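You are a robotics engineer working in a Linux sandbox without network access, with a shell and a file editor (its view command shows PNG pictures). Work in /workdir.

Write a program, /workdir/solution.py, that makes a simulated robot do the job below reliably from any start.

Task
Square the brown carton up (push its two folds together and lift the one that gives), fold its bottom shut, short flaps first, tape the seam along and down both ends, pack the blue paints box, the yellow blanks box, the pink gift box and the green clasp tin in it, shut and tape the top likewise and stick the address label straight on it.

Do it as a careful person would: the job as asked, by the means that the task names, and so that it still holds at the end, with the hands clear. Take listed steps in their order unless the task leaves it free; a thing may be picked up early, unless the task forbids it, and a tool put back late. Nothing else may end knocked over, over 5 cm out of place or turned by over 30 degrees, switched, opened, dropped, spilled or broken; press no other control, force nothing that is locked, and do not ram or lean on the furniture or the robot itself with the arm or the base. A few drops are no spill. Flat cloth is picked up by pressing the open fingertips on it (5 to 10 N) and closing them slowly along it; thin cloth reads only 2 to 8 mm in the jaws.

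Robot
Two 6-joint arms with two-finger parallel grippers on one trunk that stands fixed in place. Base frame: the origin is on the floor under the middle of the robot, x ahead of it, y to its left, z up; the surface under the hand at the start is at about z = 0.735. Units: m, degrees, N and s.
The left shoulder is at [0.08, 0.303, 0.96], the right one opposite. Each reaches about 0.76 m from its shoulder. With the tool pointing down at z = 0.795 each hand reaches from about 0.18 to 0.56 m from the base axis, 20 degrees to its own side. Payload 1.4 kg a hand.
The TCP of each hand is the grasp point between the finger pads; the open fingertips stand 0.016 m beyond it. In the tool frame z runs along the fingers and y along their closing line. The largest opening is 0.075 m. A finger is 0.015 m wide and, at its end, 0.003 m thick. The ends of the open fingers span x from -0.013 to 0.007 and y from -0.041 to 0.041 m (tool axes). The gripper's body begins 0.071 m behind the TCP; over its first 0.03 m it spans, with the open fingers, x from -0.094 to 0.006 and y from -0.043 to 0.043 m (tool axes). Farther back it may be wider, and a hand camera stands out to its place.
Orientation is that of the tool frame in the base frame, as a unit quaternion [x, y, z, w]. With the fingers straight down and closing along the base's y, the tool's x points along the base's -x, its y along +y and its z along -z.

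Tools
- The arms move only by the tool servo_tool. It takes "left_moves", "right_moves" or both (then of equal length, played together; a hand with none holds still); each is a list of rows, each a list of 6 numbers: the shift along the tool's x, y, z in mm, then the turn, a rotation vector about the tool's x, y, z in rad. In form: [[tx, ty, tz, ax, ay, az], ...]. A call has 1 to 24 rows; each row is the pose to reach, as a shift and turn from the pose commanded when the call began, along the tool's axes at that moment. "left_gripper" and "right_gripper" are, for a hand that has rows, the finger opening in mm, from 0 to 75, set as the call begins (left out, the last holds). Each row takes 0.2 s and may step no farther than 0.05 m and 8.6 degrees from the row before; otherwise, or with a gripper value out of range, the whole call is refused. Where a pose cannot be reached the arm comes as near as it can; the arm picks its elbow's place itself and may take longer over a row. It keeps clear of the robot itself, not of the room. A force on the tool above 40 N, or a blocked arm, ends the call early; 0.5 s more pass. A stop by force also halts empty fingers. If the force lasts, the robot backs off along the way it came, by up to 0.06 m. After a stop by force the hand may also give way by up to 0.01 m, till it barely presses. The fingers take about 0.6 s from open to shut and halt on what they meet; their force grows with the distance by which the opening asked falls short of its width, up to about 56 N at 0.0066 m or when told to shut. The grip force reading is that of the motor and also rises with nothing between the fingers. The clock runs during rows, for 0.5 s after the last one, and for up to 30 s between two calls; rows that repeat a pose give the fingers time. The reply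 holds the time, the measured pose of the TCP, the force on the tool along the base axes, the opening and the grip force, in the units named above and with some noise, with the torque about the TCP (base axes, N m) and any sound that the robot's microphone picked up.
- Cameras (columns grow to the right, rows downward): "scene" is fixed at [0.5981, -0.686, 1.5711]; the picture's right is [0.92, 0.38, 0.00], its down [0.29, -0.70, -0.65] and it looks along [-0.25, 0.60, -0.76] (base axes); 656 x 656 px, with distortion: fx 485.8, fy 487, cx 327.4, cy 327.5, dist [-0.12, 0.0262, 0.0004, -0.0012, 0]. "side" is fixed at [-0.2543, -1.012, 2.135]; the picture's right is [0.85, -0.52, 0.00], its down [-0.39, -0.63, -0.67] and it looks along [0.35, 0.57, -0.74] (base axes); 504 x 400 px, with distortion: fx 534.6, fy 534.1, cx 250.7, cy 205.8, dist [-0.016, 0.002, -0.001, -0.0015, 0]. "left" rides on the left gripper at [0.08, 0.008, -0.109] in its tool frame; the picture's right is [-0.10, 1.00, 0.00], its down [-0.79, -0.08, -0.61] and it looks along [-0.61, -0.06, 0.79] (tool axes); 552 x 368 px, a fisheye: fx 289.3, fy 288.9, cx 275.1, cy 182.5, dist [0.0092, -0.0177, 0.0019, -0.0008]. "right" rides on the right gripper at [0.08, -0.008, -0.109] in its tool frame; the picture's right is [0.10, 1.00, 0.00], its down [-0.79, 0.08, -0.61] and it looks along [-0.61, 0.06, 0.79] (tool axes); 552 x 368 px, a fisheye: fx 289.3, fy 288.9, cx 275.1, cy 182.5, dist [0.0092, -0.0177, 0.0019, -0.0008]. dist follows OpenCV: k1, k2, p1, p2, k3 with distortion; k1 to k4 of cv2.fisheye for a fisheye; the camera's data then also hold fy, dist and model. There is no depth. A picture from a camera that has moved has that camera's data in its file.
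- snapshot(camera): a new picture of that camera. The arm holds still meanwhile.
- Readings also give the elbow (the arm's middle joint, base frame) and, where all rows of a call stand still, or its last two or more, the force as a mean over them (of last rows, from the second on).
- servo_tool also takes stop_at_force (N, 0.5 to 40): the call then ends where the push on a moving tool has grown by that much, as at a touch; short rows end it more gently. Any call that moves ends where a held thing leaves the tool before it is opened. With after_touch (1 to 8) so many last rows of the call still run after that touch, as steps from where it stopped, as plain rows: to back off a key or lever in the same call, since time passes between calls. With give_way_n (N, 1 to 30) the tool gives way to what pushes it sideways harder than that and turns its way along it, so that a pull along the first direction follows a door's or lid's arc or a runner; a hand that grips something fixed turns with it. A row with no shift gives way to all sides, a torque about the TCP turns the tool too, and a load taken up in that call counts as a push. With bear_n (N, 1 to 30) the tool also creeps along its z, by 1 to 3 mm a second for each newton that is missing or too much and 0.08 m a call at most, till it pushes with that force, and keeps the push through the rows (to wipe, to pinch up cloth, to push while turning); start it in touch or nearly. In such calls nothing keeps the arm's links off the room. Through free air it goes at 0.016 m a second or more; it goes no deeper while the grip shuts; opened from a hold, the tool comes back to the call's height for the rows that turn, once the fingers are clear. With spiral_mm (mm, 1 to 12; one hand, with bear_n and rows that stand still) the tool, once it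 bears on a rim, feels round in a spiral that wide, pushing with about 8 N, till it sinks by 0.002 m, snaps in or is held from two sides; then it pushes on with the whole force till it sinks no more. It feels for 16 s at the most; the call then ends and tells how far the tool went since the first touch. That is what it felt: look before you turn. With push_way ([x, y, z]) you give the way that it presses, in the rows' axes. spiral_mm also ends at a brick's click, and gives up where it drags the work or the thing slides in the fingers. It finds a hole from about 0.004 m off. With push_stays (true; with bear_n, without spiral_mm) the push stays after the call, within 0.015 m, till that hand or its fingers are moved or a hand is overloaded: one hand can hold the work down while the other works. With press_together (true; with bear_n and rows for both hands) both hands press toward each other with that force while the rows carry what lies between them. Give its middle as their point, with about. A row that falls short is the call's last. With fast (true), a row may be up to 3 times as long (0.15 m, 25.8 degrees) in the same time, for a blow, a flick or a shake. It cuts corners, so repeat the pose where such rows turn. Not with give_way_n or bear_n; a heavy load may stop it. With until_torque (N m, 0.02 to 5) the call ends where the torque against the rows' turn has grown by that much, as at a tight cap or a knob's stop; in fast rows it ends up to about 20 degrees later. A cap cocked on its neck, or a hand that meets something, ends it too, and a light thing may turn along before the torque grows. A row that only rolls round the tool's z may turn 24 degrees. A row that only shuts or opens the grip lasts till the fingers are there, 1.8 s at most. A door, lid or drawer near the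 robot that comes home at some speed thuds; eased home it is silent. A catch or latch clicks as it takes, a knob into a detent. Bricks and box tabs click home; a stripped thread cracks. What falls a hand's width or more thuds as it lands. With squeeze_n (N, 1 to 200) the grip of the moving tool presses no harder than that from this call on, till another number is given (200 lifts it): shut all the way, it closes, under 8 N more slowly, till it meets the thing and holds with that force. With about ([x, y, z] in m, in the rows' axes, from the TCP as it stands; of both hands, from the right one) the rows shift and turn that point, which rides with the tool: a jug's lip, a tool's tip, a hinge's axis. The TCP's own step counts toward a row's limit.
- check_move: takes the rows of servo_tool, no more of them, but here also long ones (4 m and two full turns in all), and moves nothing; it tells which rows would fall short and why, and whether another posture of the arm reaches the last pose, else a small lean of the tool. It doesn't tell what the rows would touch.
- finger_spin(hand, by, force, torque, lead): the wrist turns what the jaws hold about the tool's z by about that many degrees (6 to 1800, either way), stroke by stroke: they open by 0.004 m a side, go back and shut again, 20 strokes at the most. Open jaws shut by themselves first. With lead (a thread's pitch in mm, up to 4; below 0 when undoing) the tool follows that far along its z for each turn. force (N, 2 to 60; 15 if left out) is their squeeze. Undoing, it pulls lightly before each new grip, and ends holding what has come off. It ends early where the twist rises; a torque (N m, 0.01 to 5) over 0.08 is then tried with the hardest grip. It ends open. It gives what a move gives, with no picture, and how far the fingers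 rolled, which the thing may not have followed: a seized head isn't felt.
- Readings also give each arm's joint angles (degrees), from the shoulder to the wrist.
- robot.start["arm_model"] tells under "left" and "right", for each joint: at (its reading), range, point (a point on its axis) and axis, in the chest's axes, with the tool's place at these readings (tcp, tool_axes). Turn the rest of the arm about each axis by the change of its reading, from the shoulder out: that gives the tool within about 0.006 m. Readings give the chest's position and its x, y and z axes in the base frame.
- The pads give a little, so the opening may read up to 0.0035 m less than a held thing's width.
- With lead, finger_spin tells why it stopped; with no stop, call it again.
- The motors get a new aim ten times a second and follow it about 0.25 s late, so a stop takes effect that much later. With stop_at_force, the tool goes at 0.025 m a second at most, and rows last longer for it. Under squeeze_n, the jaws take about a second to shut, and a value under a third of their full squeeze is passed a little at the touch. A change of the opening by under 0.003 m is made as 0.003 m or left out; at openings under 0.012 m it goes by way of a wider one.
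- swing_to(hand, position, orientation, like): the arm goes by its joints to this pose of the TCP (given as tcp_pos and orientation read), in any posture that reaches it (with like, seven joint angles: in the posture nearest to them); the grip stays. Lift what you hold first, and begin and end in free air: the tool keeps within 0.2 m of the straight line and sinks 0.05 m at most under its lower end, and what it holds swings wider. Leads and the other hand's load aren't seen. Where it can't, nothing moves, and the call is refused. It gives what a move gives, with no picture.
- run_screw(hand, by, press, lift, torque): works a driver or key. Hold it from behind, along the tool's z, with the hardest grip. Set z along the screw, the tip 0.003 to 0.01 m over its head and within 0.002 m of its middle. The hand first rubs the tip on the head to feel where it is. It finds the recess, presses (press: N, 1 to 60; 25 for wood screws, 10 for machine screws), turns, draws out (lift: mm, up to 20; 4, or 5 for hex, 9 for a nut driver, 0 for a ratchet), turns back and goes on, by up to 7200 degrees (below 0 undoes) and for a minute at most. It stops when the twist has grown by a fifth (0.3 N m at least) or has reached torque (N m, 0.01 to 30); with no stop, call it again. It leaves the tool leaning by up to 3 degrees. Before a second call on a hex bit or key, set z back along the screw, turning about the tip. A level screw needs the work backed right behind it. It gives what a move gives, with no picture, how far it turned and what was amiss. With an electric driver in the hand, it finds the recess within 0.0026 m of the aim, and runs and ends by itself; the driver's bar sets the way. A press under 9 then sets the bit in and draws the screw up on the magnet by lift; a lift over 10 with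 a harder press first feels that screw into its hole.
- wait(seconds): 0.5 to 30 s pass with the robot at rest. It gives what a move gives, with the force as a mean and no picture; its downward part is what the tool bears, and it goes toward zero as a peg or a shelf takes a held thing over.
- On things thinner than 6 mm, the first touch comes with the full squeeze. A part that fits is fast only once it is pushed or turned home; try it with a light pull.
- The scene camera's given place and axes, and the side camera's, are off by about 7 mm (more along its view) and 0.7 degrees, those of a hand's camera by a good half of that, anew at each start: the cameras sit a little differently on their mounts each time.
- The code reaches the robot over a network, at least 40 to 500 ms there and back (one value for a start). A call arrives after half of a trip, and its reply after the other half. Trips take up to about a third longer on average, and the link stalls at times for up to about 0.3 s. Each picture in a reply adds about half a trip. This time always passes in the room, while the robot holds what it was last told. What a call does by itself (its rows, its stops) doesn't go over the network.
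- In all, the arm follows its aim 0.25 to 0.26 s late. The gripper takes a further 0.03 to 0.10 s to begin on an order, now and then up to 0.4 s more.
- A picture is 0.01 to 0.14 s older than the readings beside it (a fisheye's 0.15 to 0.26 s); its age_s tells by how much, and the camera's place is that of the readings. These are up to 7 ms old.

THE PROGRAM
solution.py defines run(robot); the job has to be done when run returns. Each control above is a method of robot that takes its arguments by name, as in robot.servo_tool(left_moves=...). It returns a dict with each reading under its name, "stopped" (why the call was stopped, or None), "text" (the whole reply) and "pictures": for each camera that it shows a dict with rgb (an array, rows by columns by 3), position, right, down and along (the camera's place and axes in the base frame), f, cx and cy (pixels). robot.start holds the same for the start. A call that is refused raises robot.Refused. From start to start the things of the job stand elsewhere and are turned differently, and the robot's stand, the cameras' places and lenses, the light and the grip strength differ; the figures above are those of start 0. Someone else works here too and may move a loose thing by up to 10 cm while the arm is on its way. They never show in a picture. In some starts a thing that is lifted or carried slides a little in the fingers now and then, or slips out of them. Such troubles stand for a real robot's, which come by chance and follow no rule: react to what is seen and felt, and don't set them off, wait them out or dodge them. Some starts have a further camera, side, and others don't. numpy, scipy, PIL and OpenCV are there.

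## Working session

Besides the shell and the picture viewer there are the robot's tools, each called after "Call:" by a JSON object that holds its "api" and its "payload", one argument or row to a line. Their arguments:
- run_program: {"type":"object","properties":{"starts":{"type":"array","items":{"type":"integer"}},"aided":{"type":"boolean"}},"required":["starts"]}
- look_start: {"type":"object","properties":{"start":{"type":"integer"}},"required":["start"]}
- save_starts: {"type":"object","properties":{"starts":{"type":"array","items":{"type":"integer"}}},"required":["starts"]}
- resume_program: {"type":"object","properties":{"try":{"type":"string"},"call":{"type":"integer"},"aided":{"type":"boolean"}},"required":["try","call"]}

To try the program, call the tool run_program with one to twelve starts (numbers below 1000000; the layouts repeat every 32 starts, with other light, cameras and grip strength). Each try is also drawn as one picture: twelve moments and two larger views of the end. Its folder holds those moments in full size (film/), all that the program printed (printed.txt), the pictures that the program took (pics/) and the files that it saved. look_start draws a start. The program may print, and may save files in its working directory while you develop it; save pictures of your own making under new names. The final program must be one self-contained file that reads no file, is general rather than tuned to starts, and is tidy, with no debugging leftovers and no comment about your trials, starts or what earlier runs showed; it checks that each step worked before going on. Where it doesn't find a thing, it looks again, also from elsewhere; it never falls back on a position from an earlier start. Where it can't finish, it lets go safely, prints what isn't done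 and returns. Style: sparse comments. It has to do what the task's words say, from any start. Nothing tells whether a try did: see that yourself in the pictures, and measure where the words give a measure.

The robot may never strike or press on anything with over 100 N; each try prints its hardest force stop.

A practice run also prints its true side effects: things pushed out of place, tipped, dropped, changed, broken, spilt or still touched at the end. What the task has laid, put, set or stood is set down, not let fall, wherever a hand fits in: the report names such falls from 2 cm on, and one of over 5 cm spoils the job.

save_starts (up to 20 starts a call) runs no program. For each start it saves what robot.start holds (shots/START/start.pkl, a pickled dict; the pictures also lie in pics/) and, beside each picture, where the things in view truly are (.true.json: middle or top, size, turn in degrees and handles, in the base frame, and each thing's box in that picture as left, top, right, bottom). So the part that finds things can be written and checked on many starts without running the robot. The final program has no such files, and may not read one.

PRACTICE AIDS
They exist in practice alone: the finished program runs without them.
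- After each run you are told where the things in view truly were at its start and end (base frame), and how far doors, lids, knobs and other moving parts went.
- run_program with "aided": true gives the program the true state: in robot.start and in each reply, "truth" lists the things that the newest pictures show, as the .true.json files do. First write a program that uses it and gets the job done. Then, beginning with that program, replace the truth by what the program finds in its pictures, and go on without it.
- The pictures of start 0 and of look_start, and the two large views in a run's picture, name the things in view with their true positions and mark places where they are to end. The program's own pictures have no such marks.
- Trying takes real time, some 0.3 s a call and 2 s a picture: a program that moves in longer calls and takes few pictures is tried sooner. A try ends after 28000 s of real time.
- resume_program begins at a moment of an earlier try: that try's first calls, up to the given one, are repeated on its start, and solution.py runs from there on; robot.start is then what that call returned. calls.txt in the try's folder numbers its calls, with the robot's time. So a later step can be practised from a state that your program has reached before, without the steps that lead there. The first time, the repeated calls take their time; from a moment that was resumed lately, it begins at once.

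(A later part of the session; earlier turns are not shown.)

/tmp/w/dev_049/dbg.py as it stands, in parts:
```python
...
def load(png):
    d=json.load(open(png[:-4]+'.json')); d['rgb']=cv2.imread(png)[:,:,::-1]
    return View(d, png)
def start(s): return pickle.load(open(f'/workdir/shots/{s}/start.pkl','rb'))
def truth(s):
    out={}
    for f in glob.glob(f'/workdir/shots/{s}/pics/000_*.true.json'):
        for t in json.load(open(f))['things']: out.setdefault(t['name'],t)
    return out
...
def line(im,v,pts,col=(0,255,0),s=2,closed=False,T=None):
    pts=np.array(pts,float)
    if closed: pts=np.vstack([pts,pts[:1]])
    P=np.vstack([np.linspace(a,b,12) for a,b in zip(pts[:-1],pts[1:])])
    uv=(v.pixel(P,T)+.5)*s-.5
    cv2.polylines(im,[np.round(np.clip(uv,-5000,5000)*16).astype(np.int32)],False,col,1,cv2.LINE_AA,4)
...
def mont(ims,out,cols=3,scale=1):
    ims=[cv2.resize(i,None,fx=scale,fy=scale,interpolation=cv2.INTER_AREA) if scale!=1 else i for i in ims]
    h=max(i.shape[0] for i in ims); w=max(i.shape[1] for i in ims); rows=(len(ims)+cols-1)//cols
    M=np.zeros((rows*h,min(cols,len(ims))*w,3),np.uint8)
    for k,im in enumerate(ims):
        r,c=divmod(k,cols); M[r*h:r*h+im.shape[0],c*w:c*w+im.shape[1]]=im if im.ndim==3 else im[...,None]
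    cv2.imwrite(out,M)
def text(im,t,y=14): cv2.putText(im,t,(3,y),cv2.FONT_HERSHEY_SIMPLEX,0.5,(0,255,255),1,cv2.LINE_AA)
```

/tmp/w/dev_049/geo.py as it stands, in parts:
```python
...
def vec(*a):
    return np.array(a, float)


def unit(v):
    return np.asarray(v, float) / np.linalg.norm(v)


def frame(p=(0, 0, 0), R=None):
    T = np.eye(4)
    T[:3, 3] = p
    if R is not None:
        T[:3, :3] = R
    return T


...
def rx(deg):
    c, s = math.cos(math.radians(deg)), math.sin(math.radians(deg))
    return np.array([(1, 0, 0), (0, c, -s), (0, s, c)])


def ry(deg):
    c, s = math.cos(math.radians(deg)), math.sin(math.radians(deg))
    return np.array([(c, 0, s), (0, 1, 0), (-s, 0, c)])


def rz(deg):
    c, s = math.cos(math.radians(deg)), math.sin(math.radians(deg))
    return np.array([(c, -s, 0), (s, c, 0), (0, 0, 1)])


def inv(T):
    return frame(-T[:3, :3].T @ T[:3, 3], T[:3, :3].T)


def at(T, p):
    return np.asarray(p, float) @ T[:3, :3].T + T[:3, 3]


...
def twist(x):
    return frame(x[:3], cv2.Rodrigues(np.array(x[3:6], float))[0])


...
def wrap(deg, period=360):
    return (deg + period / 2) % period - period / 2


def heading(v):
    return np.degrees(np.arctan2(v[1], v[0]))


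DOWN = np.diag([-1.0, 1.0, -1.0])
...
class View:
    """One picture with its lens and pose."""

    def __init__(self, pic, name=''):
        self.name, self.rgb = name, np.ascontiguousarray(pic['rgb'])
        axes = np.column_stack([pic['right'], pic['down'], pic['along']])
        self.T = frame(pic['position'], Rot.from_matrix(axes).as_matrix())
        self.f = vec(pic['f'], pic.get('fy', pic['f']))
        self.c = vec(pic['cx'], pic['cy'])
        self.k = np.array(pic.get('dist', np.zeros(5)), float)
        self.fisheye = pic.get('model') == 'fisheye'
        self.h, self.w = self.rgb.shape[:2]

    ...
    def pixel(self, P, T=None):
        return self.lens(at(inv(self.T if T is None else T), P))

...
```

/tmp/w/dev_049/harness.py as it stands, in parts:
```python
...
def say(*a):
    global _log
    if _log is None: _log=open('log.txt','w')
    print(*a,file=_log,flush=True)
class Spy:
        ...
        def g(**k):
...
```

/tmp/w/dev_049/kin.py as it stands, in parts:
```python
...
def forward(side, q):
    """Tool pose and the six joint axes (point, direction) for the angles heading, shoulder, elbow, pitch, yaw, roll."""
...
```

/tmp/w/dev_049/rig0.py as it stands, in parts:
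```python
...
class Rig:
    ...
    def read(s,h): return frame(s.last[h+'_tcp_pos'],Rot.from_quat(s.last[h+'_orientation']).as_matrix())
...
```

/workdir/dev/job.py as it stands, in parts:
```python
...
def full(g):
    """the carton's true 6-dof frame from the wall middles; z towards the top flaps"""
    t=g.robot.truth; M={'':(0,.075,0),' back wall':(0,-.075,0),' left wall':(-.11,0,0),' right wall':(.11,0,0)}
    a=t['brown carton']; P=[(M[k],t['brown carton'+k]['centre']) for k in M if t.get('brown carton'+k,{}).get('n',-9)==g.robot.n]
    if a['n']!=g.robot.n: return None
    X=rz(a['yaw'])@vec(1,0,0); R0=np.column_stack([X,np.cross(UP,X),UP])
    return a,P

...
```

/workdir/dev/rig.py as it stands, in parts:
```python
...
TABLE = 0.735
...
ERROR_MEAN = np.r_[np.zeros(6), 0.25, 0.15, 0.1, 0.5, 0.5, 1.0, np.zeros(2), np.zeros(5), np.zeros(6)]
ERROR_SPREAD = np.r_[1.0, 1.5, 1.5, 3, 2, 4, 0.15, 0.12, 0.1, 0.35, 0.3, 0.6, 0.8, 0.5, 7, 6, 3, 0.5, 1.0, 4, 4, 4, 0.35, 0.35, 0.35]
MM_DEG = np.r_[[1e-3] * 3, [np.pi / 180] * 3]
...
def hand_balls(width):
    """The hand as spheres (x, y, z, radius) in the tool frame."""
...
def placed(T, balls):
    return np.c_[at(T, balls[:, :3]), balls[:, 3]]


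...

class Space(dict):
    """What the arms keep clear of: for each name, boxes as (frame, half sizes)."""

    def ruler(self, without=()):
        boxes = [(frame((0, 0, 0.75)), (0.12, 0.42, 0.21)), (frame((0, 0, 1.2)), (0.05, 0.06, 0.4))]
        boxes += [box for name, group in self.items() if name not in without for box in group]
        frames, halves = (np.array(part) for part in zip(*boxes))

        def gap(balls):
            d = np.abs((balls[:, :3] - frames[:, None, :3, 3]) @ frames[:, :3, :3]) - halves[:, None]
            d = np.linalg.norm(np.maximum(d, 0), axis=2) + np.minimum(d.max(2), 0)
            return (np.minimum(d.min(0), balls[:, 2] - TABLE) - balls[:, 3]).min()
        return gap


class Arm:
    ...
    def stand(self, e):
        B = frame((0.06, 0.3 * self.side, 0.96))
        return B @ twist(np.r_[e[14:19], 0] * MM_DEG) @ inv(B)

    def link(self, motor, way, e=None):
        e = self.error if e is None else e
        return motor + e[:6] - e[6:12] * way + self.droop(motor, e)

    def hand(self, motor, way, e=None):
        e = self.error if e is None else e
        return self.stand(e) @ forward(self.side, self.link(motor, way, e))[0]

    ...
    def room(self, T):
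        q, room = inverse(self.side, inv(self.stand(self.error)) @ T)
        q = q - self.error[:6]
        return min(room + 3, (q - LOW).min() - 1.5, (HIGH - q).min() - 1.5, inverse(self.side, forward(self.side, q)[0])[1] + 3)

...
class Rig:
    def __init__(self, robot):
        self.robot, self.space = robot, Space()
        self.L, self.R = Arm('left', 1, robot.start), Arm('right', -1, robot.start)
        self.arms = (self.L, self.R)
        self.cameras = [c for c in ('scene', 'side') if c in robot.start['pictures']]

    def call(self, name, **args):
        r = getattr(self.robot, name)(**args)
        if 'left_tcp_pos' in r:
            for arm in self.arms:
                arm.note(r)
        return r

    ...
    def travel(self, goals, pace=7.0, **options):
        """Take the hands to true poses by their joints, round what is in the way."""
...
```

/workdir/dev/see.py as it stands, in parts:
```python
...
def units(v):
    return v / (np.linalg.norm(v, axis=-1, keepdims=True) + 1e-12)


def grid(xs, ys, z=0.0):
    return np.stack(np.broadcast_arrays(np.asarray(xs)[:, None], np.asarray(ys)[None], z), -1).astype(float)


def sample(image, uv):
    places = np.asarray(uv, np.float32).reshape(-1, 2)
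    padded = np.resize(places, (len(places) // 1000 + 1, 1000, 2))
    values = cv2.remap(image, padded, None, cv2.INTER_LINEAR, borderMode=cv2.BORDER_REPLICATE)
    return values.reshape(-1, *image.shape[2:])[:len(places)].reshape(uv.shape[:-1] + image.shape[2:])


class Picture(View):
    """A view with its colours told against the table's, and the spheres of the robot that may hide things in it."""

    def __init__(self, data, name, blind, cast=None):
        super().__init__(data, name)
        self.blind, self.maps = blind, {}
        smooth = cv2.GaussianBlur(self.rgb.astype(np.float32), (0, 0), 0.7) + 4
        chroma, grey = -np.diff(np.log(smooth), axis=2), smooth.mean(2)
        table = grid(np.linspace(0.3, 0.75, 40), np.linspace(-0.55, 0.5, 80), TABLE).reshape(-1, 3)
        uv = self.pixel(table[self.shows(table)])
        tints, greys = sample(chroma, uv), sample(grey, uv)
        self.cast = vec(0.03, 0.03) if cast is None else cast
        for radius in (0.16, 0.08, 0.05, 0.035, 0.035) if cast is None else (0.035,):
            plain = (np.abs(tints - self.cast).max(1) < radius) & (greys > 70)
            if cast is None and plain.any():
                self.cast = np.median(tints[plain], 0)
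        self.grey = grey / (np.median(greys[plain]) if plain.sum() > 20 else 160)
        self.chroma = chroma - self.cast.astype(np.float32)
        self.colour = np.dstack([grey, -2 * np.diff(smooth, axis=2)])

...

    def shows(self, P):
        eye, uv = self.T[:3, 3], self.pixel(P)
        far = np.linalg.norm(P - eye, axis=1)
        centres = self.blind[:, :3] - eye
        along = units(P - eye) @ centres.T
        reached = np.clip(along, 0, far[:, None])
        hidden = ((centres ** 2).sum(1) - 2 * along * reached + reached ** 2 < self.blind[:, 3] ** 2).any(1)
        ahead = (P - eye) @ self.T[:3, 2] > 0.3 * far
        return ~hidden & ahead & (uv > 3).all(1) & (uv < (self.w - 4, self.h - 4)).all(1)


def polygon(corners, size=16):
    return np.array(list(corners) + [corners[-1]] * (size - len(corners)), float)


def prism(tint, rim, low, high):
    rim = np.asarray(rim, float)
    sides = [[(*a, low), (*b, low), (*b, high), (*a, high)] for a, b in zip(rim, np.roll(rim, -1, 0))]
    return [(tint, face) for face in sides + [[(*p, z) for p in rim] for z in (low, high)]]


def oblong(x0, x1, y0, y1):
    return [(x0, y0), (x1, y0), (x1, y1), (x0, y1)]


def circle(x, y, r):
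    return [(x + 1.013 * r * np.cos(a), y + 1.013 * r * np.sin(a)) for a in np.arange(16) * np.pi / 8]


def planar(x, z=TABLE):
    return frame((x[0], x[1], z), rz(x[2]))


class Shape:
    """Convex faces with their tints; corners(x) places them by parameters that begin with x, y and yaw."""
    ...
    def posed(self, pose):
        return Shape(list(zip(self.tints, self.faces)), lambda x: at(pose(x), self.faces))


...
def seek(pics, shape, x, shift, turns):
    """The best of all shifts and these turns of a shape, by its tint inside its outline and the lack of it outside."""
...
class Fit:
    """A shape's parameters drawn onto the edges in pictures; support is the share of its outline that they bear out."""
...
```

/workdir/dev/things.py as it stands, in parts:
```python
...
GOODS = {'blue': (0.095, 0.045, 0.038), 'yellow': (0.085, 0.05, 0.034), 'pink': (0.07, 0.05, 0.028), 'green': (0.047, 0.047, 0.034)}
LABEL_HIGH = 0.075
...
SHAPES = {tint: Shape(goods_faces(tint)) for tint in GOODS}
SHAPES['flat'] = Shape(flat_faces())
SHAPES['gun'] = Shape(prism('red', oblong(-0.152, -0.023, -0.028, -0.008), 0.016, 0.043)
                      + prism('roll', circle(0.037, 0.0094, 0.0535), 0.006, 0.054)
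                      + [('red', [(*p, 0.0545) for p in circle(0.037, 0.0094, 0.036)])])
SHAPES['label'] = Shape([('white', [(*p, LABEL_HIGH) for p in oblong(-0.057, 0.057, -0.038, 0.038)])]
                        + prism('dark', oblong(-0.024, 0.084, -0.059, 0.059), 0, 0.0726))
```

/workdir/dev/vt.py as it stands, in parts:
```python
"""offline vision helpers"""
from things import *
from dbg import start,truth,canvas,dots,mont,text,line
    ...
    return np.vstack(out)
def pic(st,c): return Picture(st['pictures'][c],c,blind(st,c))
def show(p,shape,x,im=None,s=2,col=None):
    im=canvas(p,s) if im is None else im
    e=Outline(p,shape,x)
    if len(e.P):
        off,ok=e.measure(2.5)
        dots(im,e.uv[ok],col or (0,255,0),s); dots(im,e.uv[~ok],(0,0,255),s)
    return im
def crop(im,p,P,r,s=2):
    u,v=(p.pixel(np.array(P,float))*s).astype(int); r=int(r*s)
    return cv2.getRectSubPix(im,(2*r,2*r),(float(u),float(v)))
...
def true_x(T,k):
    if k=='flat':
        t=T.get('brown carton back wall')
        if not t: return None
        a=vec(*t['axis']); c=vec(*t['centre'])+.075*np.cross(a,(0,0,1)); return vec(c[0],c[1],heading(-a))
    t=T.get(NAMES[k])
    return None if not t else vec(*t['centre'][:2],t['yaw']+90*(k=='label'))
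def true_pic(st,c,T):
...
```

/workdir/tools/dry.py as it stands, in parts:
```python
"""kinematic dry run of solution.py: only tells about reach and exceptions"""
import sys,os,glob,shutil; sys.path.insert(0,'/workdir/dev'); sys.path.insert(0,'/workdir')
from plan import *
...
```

View /workdir/v/a.png

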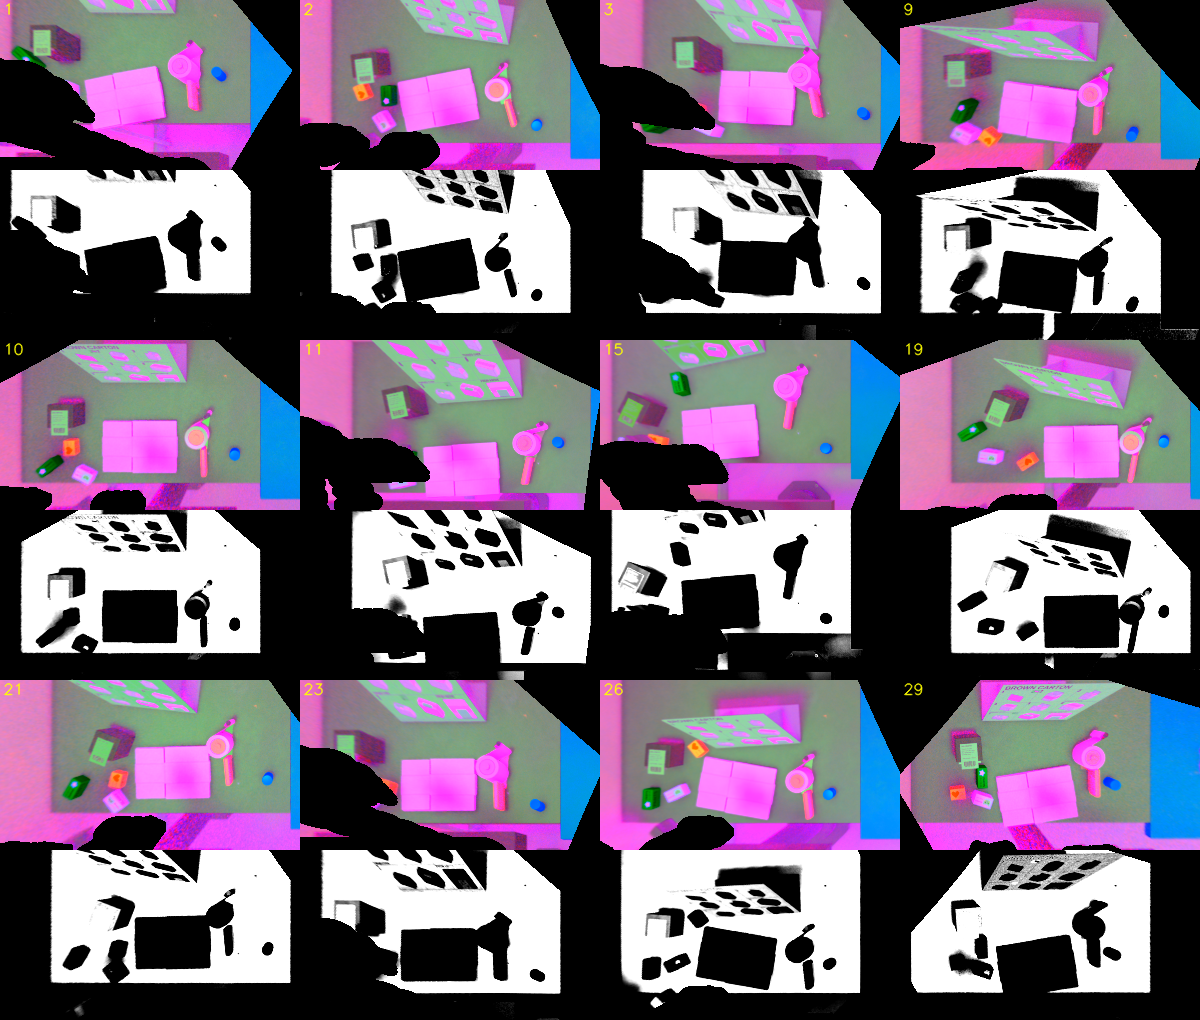

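```bash
cd /workdir; cat > dev/eyes.py <<'E'
from things import *
from scipy.optimize import least_squares
from harness import say  #dbg

CAMERA_SPREAD = vec(7, 7, 12, 0.7, 0.7, 0.7)
TRUNK = np.array([(x, y, 0.92, 0.075) for x in (-0.04, 0.05) for y in np.linspace(-0.36, 0.36, 13)]
                 + [(0, 0, z, 0.05) for z in np.arange(1, 1.7, 0.05)])
# For each thing: the tint, height and size of the patch to look for, and by how many degrees it can be turned unnoticed.
SIGNS = {tint: (tint, size[2], 0.018, 0 if size[0] == size[1] else 180) for tint, size in GOODS.items()}
SIGNS.update(flat=('card', 0.01, 0.08, 360), gun=('red', 0.054, 0.025, 360), label=('white', LABEL_HIGH, 0.025, 360))


def loose(x):
    return frame((x[0], x[1], TABLE + x[3]), rz(x[2]) @ rx(x[4]) @ ry(x[5]))


def loose_numbers(T):
    yaw, a, b = Rot.from_matrix(T[:3, :3]).as_euler('ZXY', degrees=True)
    return vec(T[0, 3], T[1, 3], yaw, T[2, 3] - TABLE, a, b)


def from_above(pics, tint, points):
    """The mean match of a tint at each of these points, and whether any picture shows it."""
    flat = points.reshape(-1, 3)
    shown = np.array([pic.shows(flat) for pic in pics])
    match = sum(sample(pic.tint(tint), pic.pixel(flat)) * s for pic, s in zip(pics, shown)) / shown.sum(0).clip(1)
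    return match.reshape(points.shape[:2]), shown.any(0).reshape(points.shape[:2])


class Eyes(Rig):
    """The rig with its cameras, and where they last saw each thing as x, y and yaw."""

    def __init__(self, robot):
        super().__init__(robot)
        pictures = robot.start['pictures']
        self.fixed = {name: View(pictures[name]) for name in ('scene', 'side') if name in pictures}
        self.askew = {name: np.zeros(6) for name in self.fixed}
        self.mounts = {arm: inv(arm.read) @ View(pictures[arm.name]).T for arm in self.arms}
        self.casts, self.seen = {}, {}
        self.near, self.far, self.right, self.left = 0.15, 0.85, -0.7, 0.65

    def bulk(self, arm, q):
        joints = forward(arm.side, q)[1]
        return np.vstack([arm.shape()(q), np.c_[np.linspace(joints[0], joints[2], 8), np.full(8, 0.04)]]) + (0, 0, 0, 0.012)

    def look(self, name):
        data = self.call('snapshot', camera=name)['pictures'][name]
        own = next((arm for arm in self.arms if arm.name == name), None)
        blind = [self.bulk(arm, arm.link(arm.motor, arm.way)) for arm in self.arms if arm is not own] + [TRUNK]
        if own:
            blind.append(placed(own.pose, np.vstack([hand_balls(own.width)[:30], own.cargo])) + (0, 0, 0, 0.002))
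            T = own.pose @ self.mounts[own] @ twist(own.error[19:] * MM_DEG)
        else:
            T = self.fixed[name].T @ twist(self.askew[name] * MM_DEG)
        pic = Picture(data, T, np.vstack(blind), self.casts.get(name))
        self.casts[name] = pic.cast
        self.robot.saw(name, pic)  #dbg
        return pic

    def overview(self):
        return [self.look(name) for name in self.fixed]

    def stand_aside(self, points, arms):
        """Draw these arms back to where they hide least of the points from the fixed cameras."""
        goals = {}
        for arm in arms:
            def cost(q):
                balls = self.bulk(arm, q)
                hidden = sum(w * behind(v.T[:3, 3], points, balls).mean() for w, v in zip((1, 0.3), self.fixed.values()))
                return hidden + 3e-4 * abs(q[0] - arm.aim[0]) + 10 * (self.space.ruler()(balls[:-8]) < 0.01)

            q = min((vec(arm.side * h, -8, 103, 72, 0, 0) for h in (-30, 0, 30, 60, 90, 110)), key=cost)
            goals[arm] = arm.stand(arm.error) @ forward(arm.side, q)[0]
        self.travel(goals)

    def find(self, name, pics):
        """Search all the table for a thing."""
        tint, high, size, period = SIGNS[name]
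        points = grid(np.arange(self.near, self.far + 0.06, 0.01), np.arange(self.right, self.left, 0.01), TABLE + high)

        def blurred(tint, by):
            return cv2.GaussianBlur(from_above(pics, tint, points)[0], (0, 0), by * size / 0.01)

        score = blurred(tint, 1) * blurred('dark', 2) if name == 'label' else blurred(tint, 1) - blurred(tint, 2)
        peaks = np.nonzero((score == cv2.dilate(score, np.ones((7, 7)))) & (score > 0.3 * score.max()) & (score > 0.01))
        fits = []
        for p in points[peaks][np.argsort(-score[peaks])[:3]]:
            for first in (0, 180)[:1 + (period > 180)]:
                x = seek(pics, SHAPES[name], vec(p[0], p[1], first), 0.02 + size / 2, range(-90, 90, 12) if period else (0,))
                fits.append(self.refit(name, pics, x, 0.012))
        return max(fits, key=lambda fit: fit.count * fit.support, default=None)

    def refit(self, name, pics, x, shift):
        turns = SIGNS[name][3] > 0
        x = seek(pics, SHAPES[name], x, shift, (-8, -4, 0, 4, 8) if turns else (0,))
        return Fit(pics, SHAPES[name], x, (0.02, 0.02, 10 * turns))

    def viewpoints(self, arm, target, count):
        """Poses as unlike each other as may be from which a hand's camera sees the target."""
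        chance, ruler, balls, poses = np.random.default_rng(1), self.space.ruler(), arm.shape(), []
        for _ in range(1500):
            R = rz(chance.uniform(-130, 130)) @ ry(chance.uniform(-60, 15)) @ rx(chance.uniform(-35, 35)) @ DOWN
            eye = target - R @ unit((-0.4, 0, 0.92)) * chance.uniform(0.24, 0.34)
            T = frame(eye - R @ self.mounts[arm][:3, 3], R)
            if eye[2] - target[2] > 0.19 and arm.room(T) > 8 and ruler(balls(arm.angles(T))) > 0.02:
                poses.append(T)
        angles = np.array([arm.angles(T) for T in poses]) * (1, 1, 1, 1, 1, 0.5)
        chosen = [int(np.argmin(np.abs(angles - angles.mean(0)).sum(1)))] if poses else []
        while 0 < len(chosen) < min(count, len(poses)):
            chosen.append(int(cdist(angles, angles[chosen]).min(1).argmax()))
        return [poses[i] for i in chosen]

    def sighting(self, name, arm=None):
        """Where a camera makes the flat carton appear, with the whitening for that."""
        pic, shape = self.look(name), SHAPES['flat'].posed(loose)
        x = seek([pic], shape, np.r_[self.seen['flat'], 0, 0, 0], 0.06, range(-9, 10, 3))
        fit = Fit([pic], shape, x, (0.03, 0.03, 5, 0.02, 4, 4), (14, 9, 6, 4, 3, 2.5) if arm else (6, 4, 3, 2.5))
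        say('  sighting', name, fit.x, round(fit.support, 2), fit.count)  #dbg
        if fit.support < 0.55 or fit.count < 50:
            return []
        floor = vec(1e-3, 1e-3, 0.25, 1e-3, 0.3, 0.3) * (1 if arm else 0.5)
        white = np.linalg.inv(np.linalg.cholesky(np.linalg.inv(fit.sureness + 1e-6 * np.eye(6)) + np.diag(floor ** 2)))
        return [(name, pic.T, (arm.motor, arm.way) if arm else None, fit.x, white)]

    def adjust(self, sightings):
        """Settle the errors of arms and cameras so that all sightings agree on the flat carton."""
        arms = {arm.name: arm for arm in self.arms}
        names = list(arms) + list(self.fixed)
        means = [ERROR_MEAN] * 2 + [np.zeros(6)] * len(self.fixed)
        spreads = np.concatenate([ERROR_SPREAD] * 2 + [CAMERA_SPREAD] * len(self.fixed))

        def errors(z):
            return dict(zip(names, np.split(np.concatenate(means) + z[3:] * spreads, np.cumsum([len(m) for m in means])[:-1])))

        def misses(z):
            e, carton, out = errors(z), planar(z[:3]), [z[3:]]
            for name, assumed, joints, x, white in sightings:
                if joints:
                    T = arms[name].hand(*joints, e[name]) @ self.mounts[arms[name]] @ twist(e[name][19:] * MM_DEG)
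                else:
                    T = self.fixed[name].T @ twist(e[name] * MM_DEG)
                d = loose_numbers(assumed @ inv(T) @ carton) - x
                d = white @ np.r_[d[:2], wrap(d[2]), d[3:]]
                out.append(d / (1 + d @ d / 30) ** 0.25)
            return np.concatenate(out)

        z = least_squares(misses, np.r_[self.seen['flat'], np.zeros(len(spreads))], x_scale='jac', max_nfev=12).x
        say('  adjusted', z[:3], 'misses', np.linalg.norm(misses(z)[len(spreads):].reshape(-1, 6), axis=1).round(1), 'prior', (z[3:] ** 2).sum().round())  #dbg
        self.seen['flat'] = z[:3]
        for name, e in errors(z).items():
            if name in arms:
                arms[name].error = e
                arms[name].aim = arms[name].link(arms[name].motor, arms[name].way)
            else:
                self.askew[name] = e

    def measure_table(self, pics):
        """Find the table's edges, and fence off the wall at its left end and what stands at its back."""
        xs, ys = np.arange(0.1, 0.95, 0.005), np.arange(-0.8, 0.8, 0.005)
        points = grid(xs, ys, TABLE)
        table, shown = from_above(pics, 'table', points)

        def extent(values, axis):
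            bare = (table.sum(axis) > 0.3 * shown.sum(axis)) & (shown.sum(axis) > 12)
            return values[cv2.morphologyEx(bare.astype(np.uint8), cv2.MORPH_OPEN, np.ones((5, 1))).ravel() > 0][[0, -1]]

        self.near, (self.right, self.left) = extent(xs, 1)[0], extent(ys, 0)
        inside = (points[..., 0] > self.near + 0.3) & (np.abs(points[..., 1]) < 0.4)
        count, parts, sizes, _ = cv2.connectedComponentsWithStats((from_above(pics, 'card', points)[0] * inside > 0.3).astype(np.uint8))
        known = np.vstack([SHAPES[name].corners(x).reshape(-1, 3) for name, x in self.seen.items()])
        prints = [p for p in (points[parts == i] for i in range(1, count) if sizes[i, 4] > 20)
                  if cdist(p[:, :2], known[:, :2]).min() > 0.03]
        foot, yaw = self.near + 0.42, 0
        if len(prints) > 1:
            prints = np.vstack(prints)
            first = prints[np.argsort(prints[:, 0])[:len(prints) // 2 + 1]].mean(0)
            yaw = max(range(-20, 21, 2), key=lambda a: ((prints - first) @ rz(a))[:, 0].min())
            foot = (prints @ rz(yaw))[:, 0].min() - 0.025
        self.far = foot
        self.space['back'] = [(frame(rz(yaw) @ (foot, 0, TABLE), rz(yaw) @ ry(15)) @ frame((0.1, 0, 0.15)), (0.1, 1, 0.17))]
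        self.space['wall'] = [(frame((0.5, self.left + 0.1, 1)), (1, 0.1, 1))]
E
python3 - <<'E'
s=open('/workdir/dev/see.py').read()
s=s.replace('''    def __init__(self, data, name, blind, cast=None):
        super().__init__(data, name)
        self.blind, self.maps = blind, {}''','''    def __init__(self, data, T, blind, cast=None):
        super().__init__(data)
        self.T, self.blind, self.maps = T, blind, {}''')
i=s.index("    def shows(self, P):"); j=s.index("def polygon(")
s=s[:i]+'''    def shows(self, P):
        eye, uv = self.T[:3, 3], self.pixel(P)
        framed = (units(P - eye) @ self.T[:3, 2] > 0.3) & (uv > 3).all(1) & (uv < (self.w - 4, self.h - 4)).all(1)
        return framed & ~behind(eye, P, self.blind)


'''+s[j:]
s=s.replace('''class Picture(View):''','''def behind(eye, P, balls):
    """Which of the points these spheres hide from the eye."""
    centres, hidden = balls[:, :3] - eye, [np.zeros(0, bool)]
    for first in range(0, len(P), 4000):
        rays = P[first:first + 4000] - eye
        along = units(rays) @ centres.T
        reached = np.clip(along, 0, np.linalg.norm(rays, axis=1, keepdims=True))
        hidden.append(((centres ** 2).sum(1) + reached * (reached - 2 * along) < balls[:, 3] ** 2).any(1))
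    return np.concatenate(hidden)


class Picture(View):''')
open('/workdir/dev/see.py','w').write(s)
s=open('/workdir/dev/geo.py').read()
s=s.replace('''    def __init__(self, pic, name=''):
        self.name, self.rgb = name, np.ascontiguousarray(pic['rgb'])''','''    def __init__(self, pic):
        self.rgb = np.ascontiguousarray(pic['rgb'])''')
open('/workdir/dev/geo.py','w').write(s)
s=open('/workdir/dev/rig.py').read()
s=s.replace("        self.cameras = [c for c in ('scene', 'side') if c in robot.start['pictures']]\n","")
open('/workdir/dev/rig.py','w').write(s)
s=open('/workdir/dev/vt.py').read()
s=s.replace("Picture(st['pictures'][c],c,blind(st,c))","Picture(st['pictures'][c],View(st['pictures'][c]).T,blind(st,c))").replace("from things import *","from eyes import *")
open('/workdir/dev/vt.py','w').write(s)
s=open('/workdir/dev/dbg.py').read().replace("View(d, png)","View(d)"); open('/workdir/dev/dbg.py','w').write(s)
E
cat > /tmp/t.py <<'E'
import sys; sys.path.insert(0,'/workdir/dev')
from vt import *
class Rb: pass
ims=[]
for s in range(32):
    st=start(s); T=truth(s); r=Rb(); r.start=st; g=Eyes(r); P=[true_pic(st,c,T) for c in (('scene','side') if s%2 else ('scene',))]; o=[]; t=time.time()
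    for k in SHAPES:
        f=g.find(k,P); x=true_x(T,k)
        if f is None: o.append(k+' none'); continue
        if f.support>.4: g.seen[k]=f.x
        d=None if x is None else np.r_[(f.x-x)[:2]*1000,wrap((f.x-x)[2],SIGNS[k][3] or 1e-9)]
        if f.support<.7 or (d is not None and (np.abs(d)>2.5).any()): o.append('%s %s %.2f/%d'%(k,d if d is None else d.round(),f.support,f.count))
    g.measure_table(P); B=g.space['back'][0][0]
    print(s,'%.1fs'%(time.time()-t),'near %.3f right %.2f left %.2f far %.2f'%(g.near,g.right,g.left,g.far),round(heading(B[:3,0])),o)
    G=grid(np.arange(.95,.1,-.005),np.arange(.75,-.75,-.005),TABLE); im=sample(P[0].rgb,P[0].pixel(G))[...,::-1].copy(); px=lambda p:(int((.75-p[1])*200),int((.95-p[0])*200))
    cv2.rectangle(im,px((g.near,g.left)),px((1,g.right)),(0,255,0)); cv2.line(im,px(at(B,(-.1,-.6,-.15))),px(at(B,(-.1,.6,-.15))),(255,0,0)); text(im,str(s)); ims.append(im)
mont(ims,'/workdir/v/a.png',6,.85)
E
python3 /tmp/t.py
```

```text
0 1.8s near 0.240 right -0.55 left 0.65 far 0.69 -8 ['blue [  2. -12. -47.] 0.47/15']
1 4.0s near 0.340 right -0.50 left 0.70 far 0.87 -2 []
2 1.6s near 0.240 right -0.60 left 0.60 far 0.75 -10 []
3 3.7s near 0.240 right -0.65 left 0.55 far 0.71 -6 []
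4 1.6s near 0.390 right -0.50 left 0.70 far 0.86 -6 []
5 3.4s near 0.200 right -0.65 left 0.55 far 0.72 -8 ['blue [  5.  -9. -32.] 0.00/0', 'yellow [ 21. -10. -84.] 0.50/6', 'gun None 0.63/187']
6 2.0s near 0.340 right -0.55 left 0.65 far 0.76 -14 ['yellow [-16. -19. -90.] 0.84/16']
7 3.6s near 0.240 right -0.50 left 0.70 far 0.71 -2 ['blue [ 15. -32. -89.] 0.51/23']
8 2.6s near 0.290 right -0.70 left 0.49 far 0.80 -4 ['blue none', 'pink [-107. -574.  -13.] 0.02/1']
9 3.0s near 0.240 right -0.54 left 0.65 far 0.64 -4 ['gun None 0.59/127']
10 1.6s near 0.240 right -0.54 left 0.65 far 0.73 0 []
11 3.6s near 0.190 right -0.70 left 0.49 far 0.63 2 ['blue [ 18. -25.  81.] 0.21/5', 'yellow [ 2. -1. -4.] 0.76/25', 'pink none']
12 1.8s near 0.190 right -0.55 left 0.65 far 0.68 0 ['flat [ -1.  -1. 176.] 0.49/70', 'gun [ 2. -4.  6.] 0.95/124']
13 3.5s near 0.240 right -0.55 left 0.65 far 0.73 -2 ['pink [-1. -2.  2.] 0.64/18']
14 2.5s near 0.240 right -0.65 left 0.55 far 0.76 -4 ['blue none', 'yellow [ 0. -4.  0.] 0.92/11', 'pink [  48. -625.  -37.] 0.02/1', 'gun None 0.64/119']
15 3.2s near 0.340 right -0.50 left 0.69 far 0.84 10 ['yellow [ 0. -1.  1.] 0.66/27', 'gun None 0.64/171']
16 2.3s near 0.240 right -0.65 left 0.54 far 0.70 2 ['yellow none']
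17 3.5s near 0.340 right -0.60 left 0.60 far 0.84 -4 ['yellow [137. 230. -28.] 0.12/7']
18 2.3s near 0.340 right -0.70 left 0.50 far 0.83 2 ['blue [-1. -3.  5.] 0.82/31']
19 4.1s near 0.240 right -0.70 left 0.50 far 0.65 -12 []
20 1.9s near 0.240 right -0.60 left 0.60 far 0.74 0 ['blue [ -8. -17. -67.] 0.50/6', 'yellow [ 0. -0. -3.] 1.00/17']
21 3.2s near 0.290 right -0.70 left 0.50 far 0.79 -8 []
22 1.8s near 0.290 right -0.60 left 0.59 far 0.57 0 ['flat None 0.37/63', 'gun [-98. -10. 149.] 0.22/11']
23 3.7s near 0.240 right -0.55 left 0.65 far 0.73 -4 ['blue [ -5. -16.  44.] 0.40/12']
24 2.3s near 0.190 right -0.50 left 0.70 far 0.68 0 ['blue [-239. -838.   54.] 0.00/0', 'yellow [ 20. -16. -84.] 0.28/7', 'pink [-12.  -2. -88.] 0.33/4', 'gun None 0.64/116']
25 2.4s near 0.190 right -0.55 left 0.64 far 0.57 -20 ['gun [-49.  -3.  -2.] 0.26/15']
26 1.8s near 0.240 right -0.54 left 0.65 far 0.61 2 []
27 3.4s near 0.240 right -0.55 left 0.65 far 0.72 -4 ['gun [  53.   44. -131.] 0.60/164']
28 2.0s near 0.190 right -0.60 left 0.60 far 0.70 2 ['blue [  0. -10.  28.] 0.44/15']
29 3.8s near 0.240 right -0.49 left 0.70 far 0.74 0 []
30 1.6s near 0.340 right -0.55 left 0.65 far 0.84 0 ['yellow none']
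31 4.0s near 0.290 right -0.60 left 0.60 far 0.63 -20 []
```

View /workdir/v/a.png

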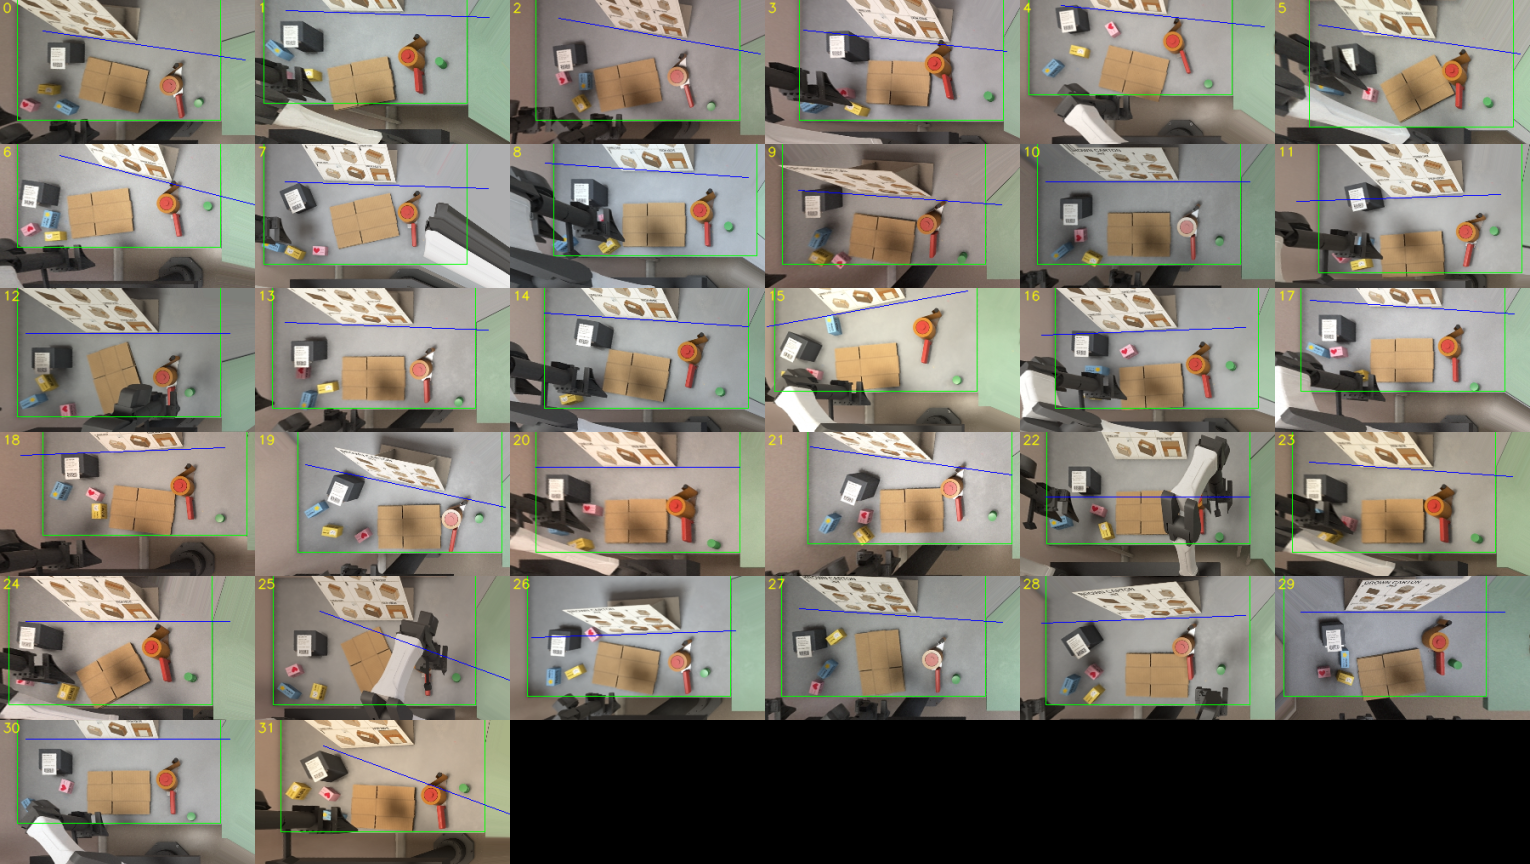

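```bash
cd /workdir; python3 - <<'E'
s=open('dev/things.py').read()
i=s.index("SHAPES['gun']"); j=s.index("SHAPES['label']")
s=s[:i]+'''SHAPES['gun'] = Shape(prism('red', oblong(-0.189, -0.06, -0.0374, -0.0174), 0.016, 0.043) + prism('roll', circle(0, 0, 0.0535), 0.006, 0.054)
                      + [('red', [(*p, 0.0545) for p in circle(0, 0, 0.036)])])
'''+s[j:]+'''
# The room that each thing takes, as boxes (middle, half sizes) in its own frame.
BULK = {tint: [((0, 0, size[2] / 2), np.divide(size, 2))] for tint, size in GOODS.items()}
BULK['flat'] = [((0, 0, 0.006), (0.127, 0.185, 0.007))]
BULK['gun'] = [((-0.124, -0.027, 0.023), (0.066, 0.012, 0.022)), ((0, 0, 0.029), (0.05, 0.05, 0.029)),
               ((0.078, -0.025, 0.029), (0.04, 0.046, 0.029))]
BULK['label'] = [((0.03, 0, 0.038), (0.056, 0.06, 0.038)), ((0, 0, 0.07), (0.057, 0.038, 0.007))]


def bulk_of(name, x):
    return [(planar(x) @ frame(middle), half) for middle, half in BULK[name]]
'''
open('dev/things.py','w').write(s)
s=open('dev/rig.py').read()
s=s.replace('''        def gap(balls):
            d = np.abs((balls[:, :3] - frames[:, None, :3, 3]) @ frames[:, :3, :3]) - halves[:, None]
            d = np.linalg.norm(np.maximum(d, 0), axis=2) + np.minimum(d.max(2), 0)
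            return (np.minimum(d.min(0), balls[:, 2] - TABLE) - balls[:, 3]).min()
        return gap
''','''        return lambda balls: (np.minimum(box_gaps(balls[:, :3], frames, halves), balls[:, 2] - TABLE) - balls[:, 3]).min()
''').replace('''class Space(dict):''','''def box_gaps(points, frames, halves):
    d = np.abs((points - frames[:, None, :3, 3]) @ frames[:, :3, :3]) - halves[:, None]
    return (np.linalg.norm(np.maximum(d, 0), axis=2) + np.minimum(d.max(2), 0)).min(0)


def stacked(boxes):
    return [np.array(part) for part in zip(*boxes)]


class Space(dict):''').replace('''        boxes += [box for name, group in self.items() if name not in without for box in group]
        frames, halves = (np.array(part) for part in zip(*boxes))

''','''        frames, halves = stacked(boxes + [box for name, group in self.items() if name not in without for box in group])
''')
open('dev/rig.py','w').write(s)
s=open('dev/eyes.py').read()
i=s.index("        inside = (points[..., 0]"); 
s=s[:i]+'''        self.space['wall'] = [(frame((0.5, self.left + 0.1, 1)), (1, 0.1, 1))]
        prints = points[(from_above(pics[:1], 'card', points)[0] > 0.3) & (points[..., 0] > self.near + 0.3) & (np.abs(points[..., 1]) < 0.4)]
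        known, rays = stacked([box for name, x in self.seen.items() for box in bulk_of(name, x)]), pics[0].T[:3, 3] - prints
        for high in (0, 0.03, 0.06):
            free = box_gaps(prints + rays * high / rays[:, 2:], *known) > 0.018
            prints, rays = prints[free], rays[free]
        prints = prints[(cdist(prints, prints) < 0.012).sum(1) > 9]
        board, half = frame((self.near + 0.42, 0, TABLE)), 0.4
        if len(prints) > 60:
            first = prints[np.argsort(prints[:, 0])[:len(prints) // 2]].mean(0)
            R = max((rz(a) for a in range(-16, 17, 2)), key=lambda R: ((prints - first) @ R)[:, 0].min())
            depth, across, _ = (prints @ R).T
            row = across[depth < depth.min() + 0.04]
            board, half = frame(R @ (depth.min() - 0.025, (row.min() + row.max()) / 2, TABLE), R), max(0.23, 0.42 - np.ptp(row) / 2 - 0.03)
        self.space['board'] = [(board @ frame(R=ry(15)) @ frame((0.1, 0, 0.15)), (0.1, half, 0.17))]
'''
s=s.replace("self.near, self.far, self.right, self.left = 0.15, 0.85, -0.7, 0.65","self.near, self.right, self.left = 0.2, -0.7, 0.7").replace("np.arange(self.near, self.far + 0.06, 0.01)","np.arange(self.near, self.near + 0.6, 0.01)")
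open('dev/eyes.py','w').write(s)
s=open('dev/vt.py').read()
s=s.replace("    return None if not t else vec(","    if t and k=='gun': return vec(*(vec(*t['centre'])+rz(t['yaw'])@vec(.037,.0094,0))[:2],t['yaw'])\n    return None if not t else vec(")
open('dev/vt.py','w').write(s)
s=open('/tmp/t.py').read()
s=s.replace("B=g.space['back'][0][0]","B,H=g.space['board'][0]").replace("'near %.3f right %.2f left %.2f far %.2f'%(g.near,g.right,g.left,g.far),round(heading(B[:3,0])),","").replace("-.6,-.15","-H[1],-.15").replace(",.6,-.15",",H[1],-.15").replace("    print(s,","    o and print(s,")
s=s.replace("        if f.support<.7 or","        if (s,k) in ((0,'blue'),(27,'gun'),(28,'blue'),(9,'gun'),(12,'flat'),(15,'gun')): bad.append(cv2.resize(crop(show(P[0],SHAPES[k],f.x,s=4),P[0],(*f.x[:2],TABLE),30 if k=='blue' else 110,4),(255,288)))\n        if f.support<.5 and x is not None and P[0].shows(vec(*x[:2],TABLE+.03)[None])[0]==0: continue\n        if f.support<.6 or").replace("ims=[]","ims=[];bad=[]").replace("mont(ims,'/workdir/v/a.png',6,.85)","mont(ims,'/tmp/a.png',6,.85); mont(bad,'/tmp/b.png',6); cv2.imwrite('/workdir/v/a.png',np.vstack([cv2.imread('/tmp/a.png'),cv2.imread('/tmp/b.png')]))")
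open('/tmp/t.py','w').write(s)
E
python3 /tmp/t.py
```

```text
0 2.0s ['blue [  2. -12. -47.] 0.47/15']
6 1.9s ['yellow [-16. -19. -90.] 0.84/16']
7 3.0s ['blue [ 15. -32. -89.] 0.51/23']
8 2.5s ['blue none']
11 3.2s ['yellow [ 2. -2. -4.] 0.73/24', 'pink none']
12 1.7s ['flat [ -1.  -1. 176.] 0.48/69', 'gun [1. 0. 6.] 0.94/123']
14 2.0s ['blue none', 'yellow [ 0. -4.  0.] 0.92/11']
16 2.2s ['yellow none']
18 2.1s ['blue [-1. -3.  5.] 0.82/31']
20 1.6s ['blue [ -8. -17. -67.] 0.50/6', 'yellow [ 0. -0. -3.] 1.00/17']
22 1.5s ['flat None 0.37/63']
24 2.1s ['blue none', 'yellow [ 0. -2. -6.] 0.89/24']
28 1.7s ['blue [  0. -10.  28.] 0.44/15']
30 1.6s ['yellow none']
```

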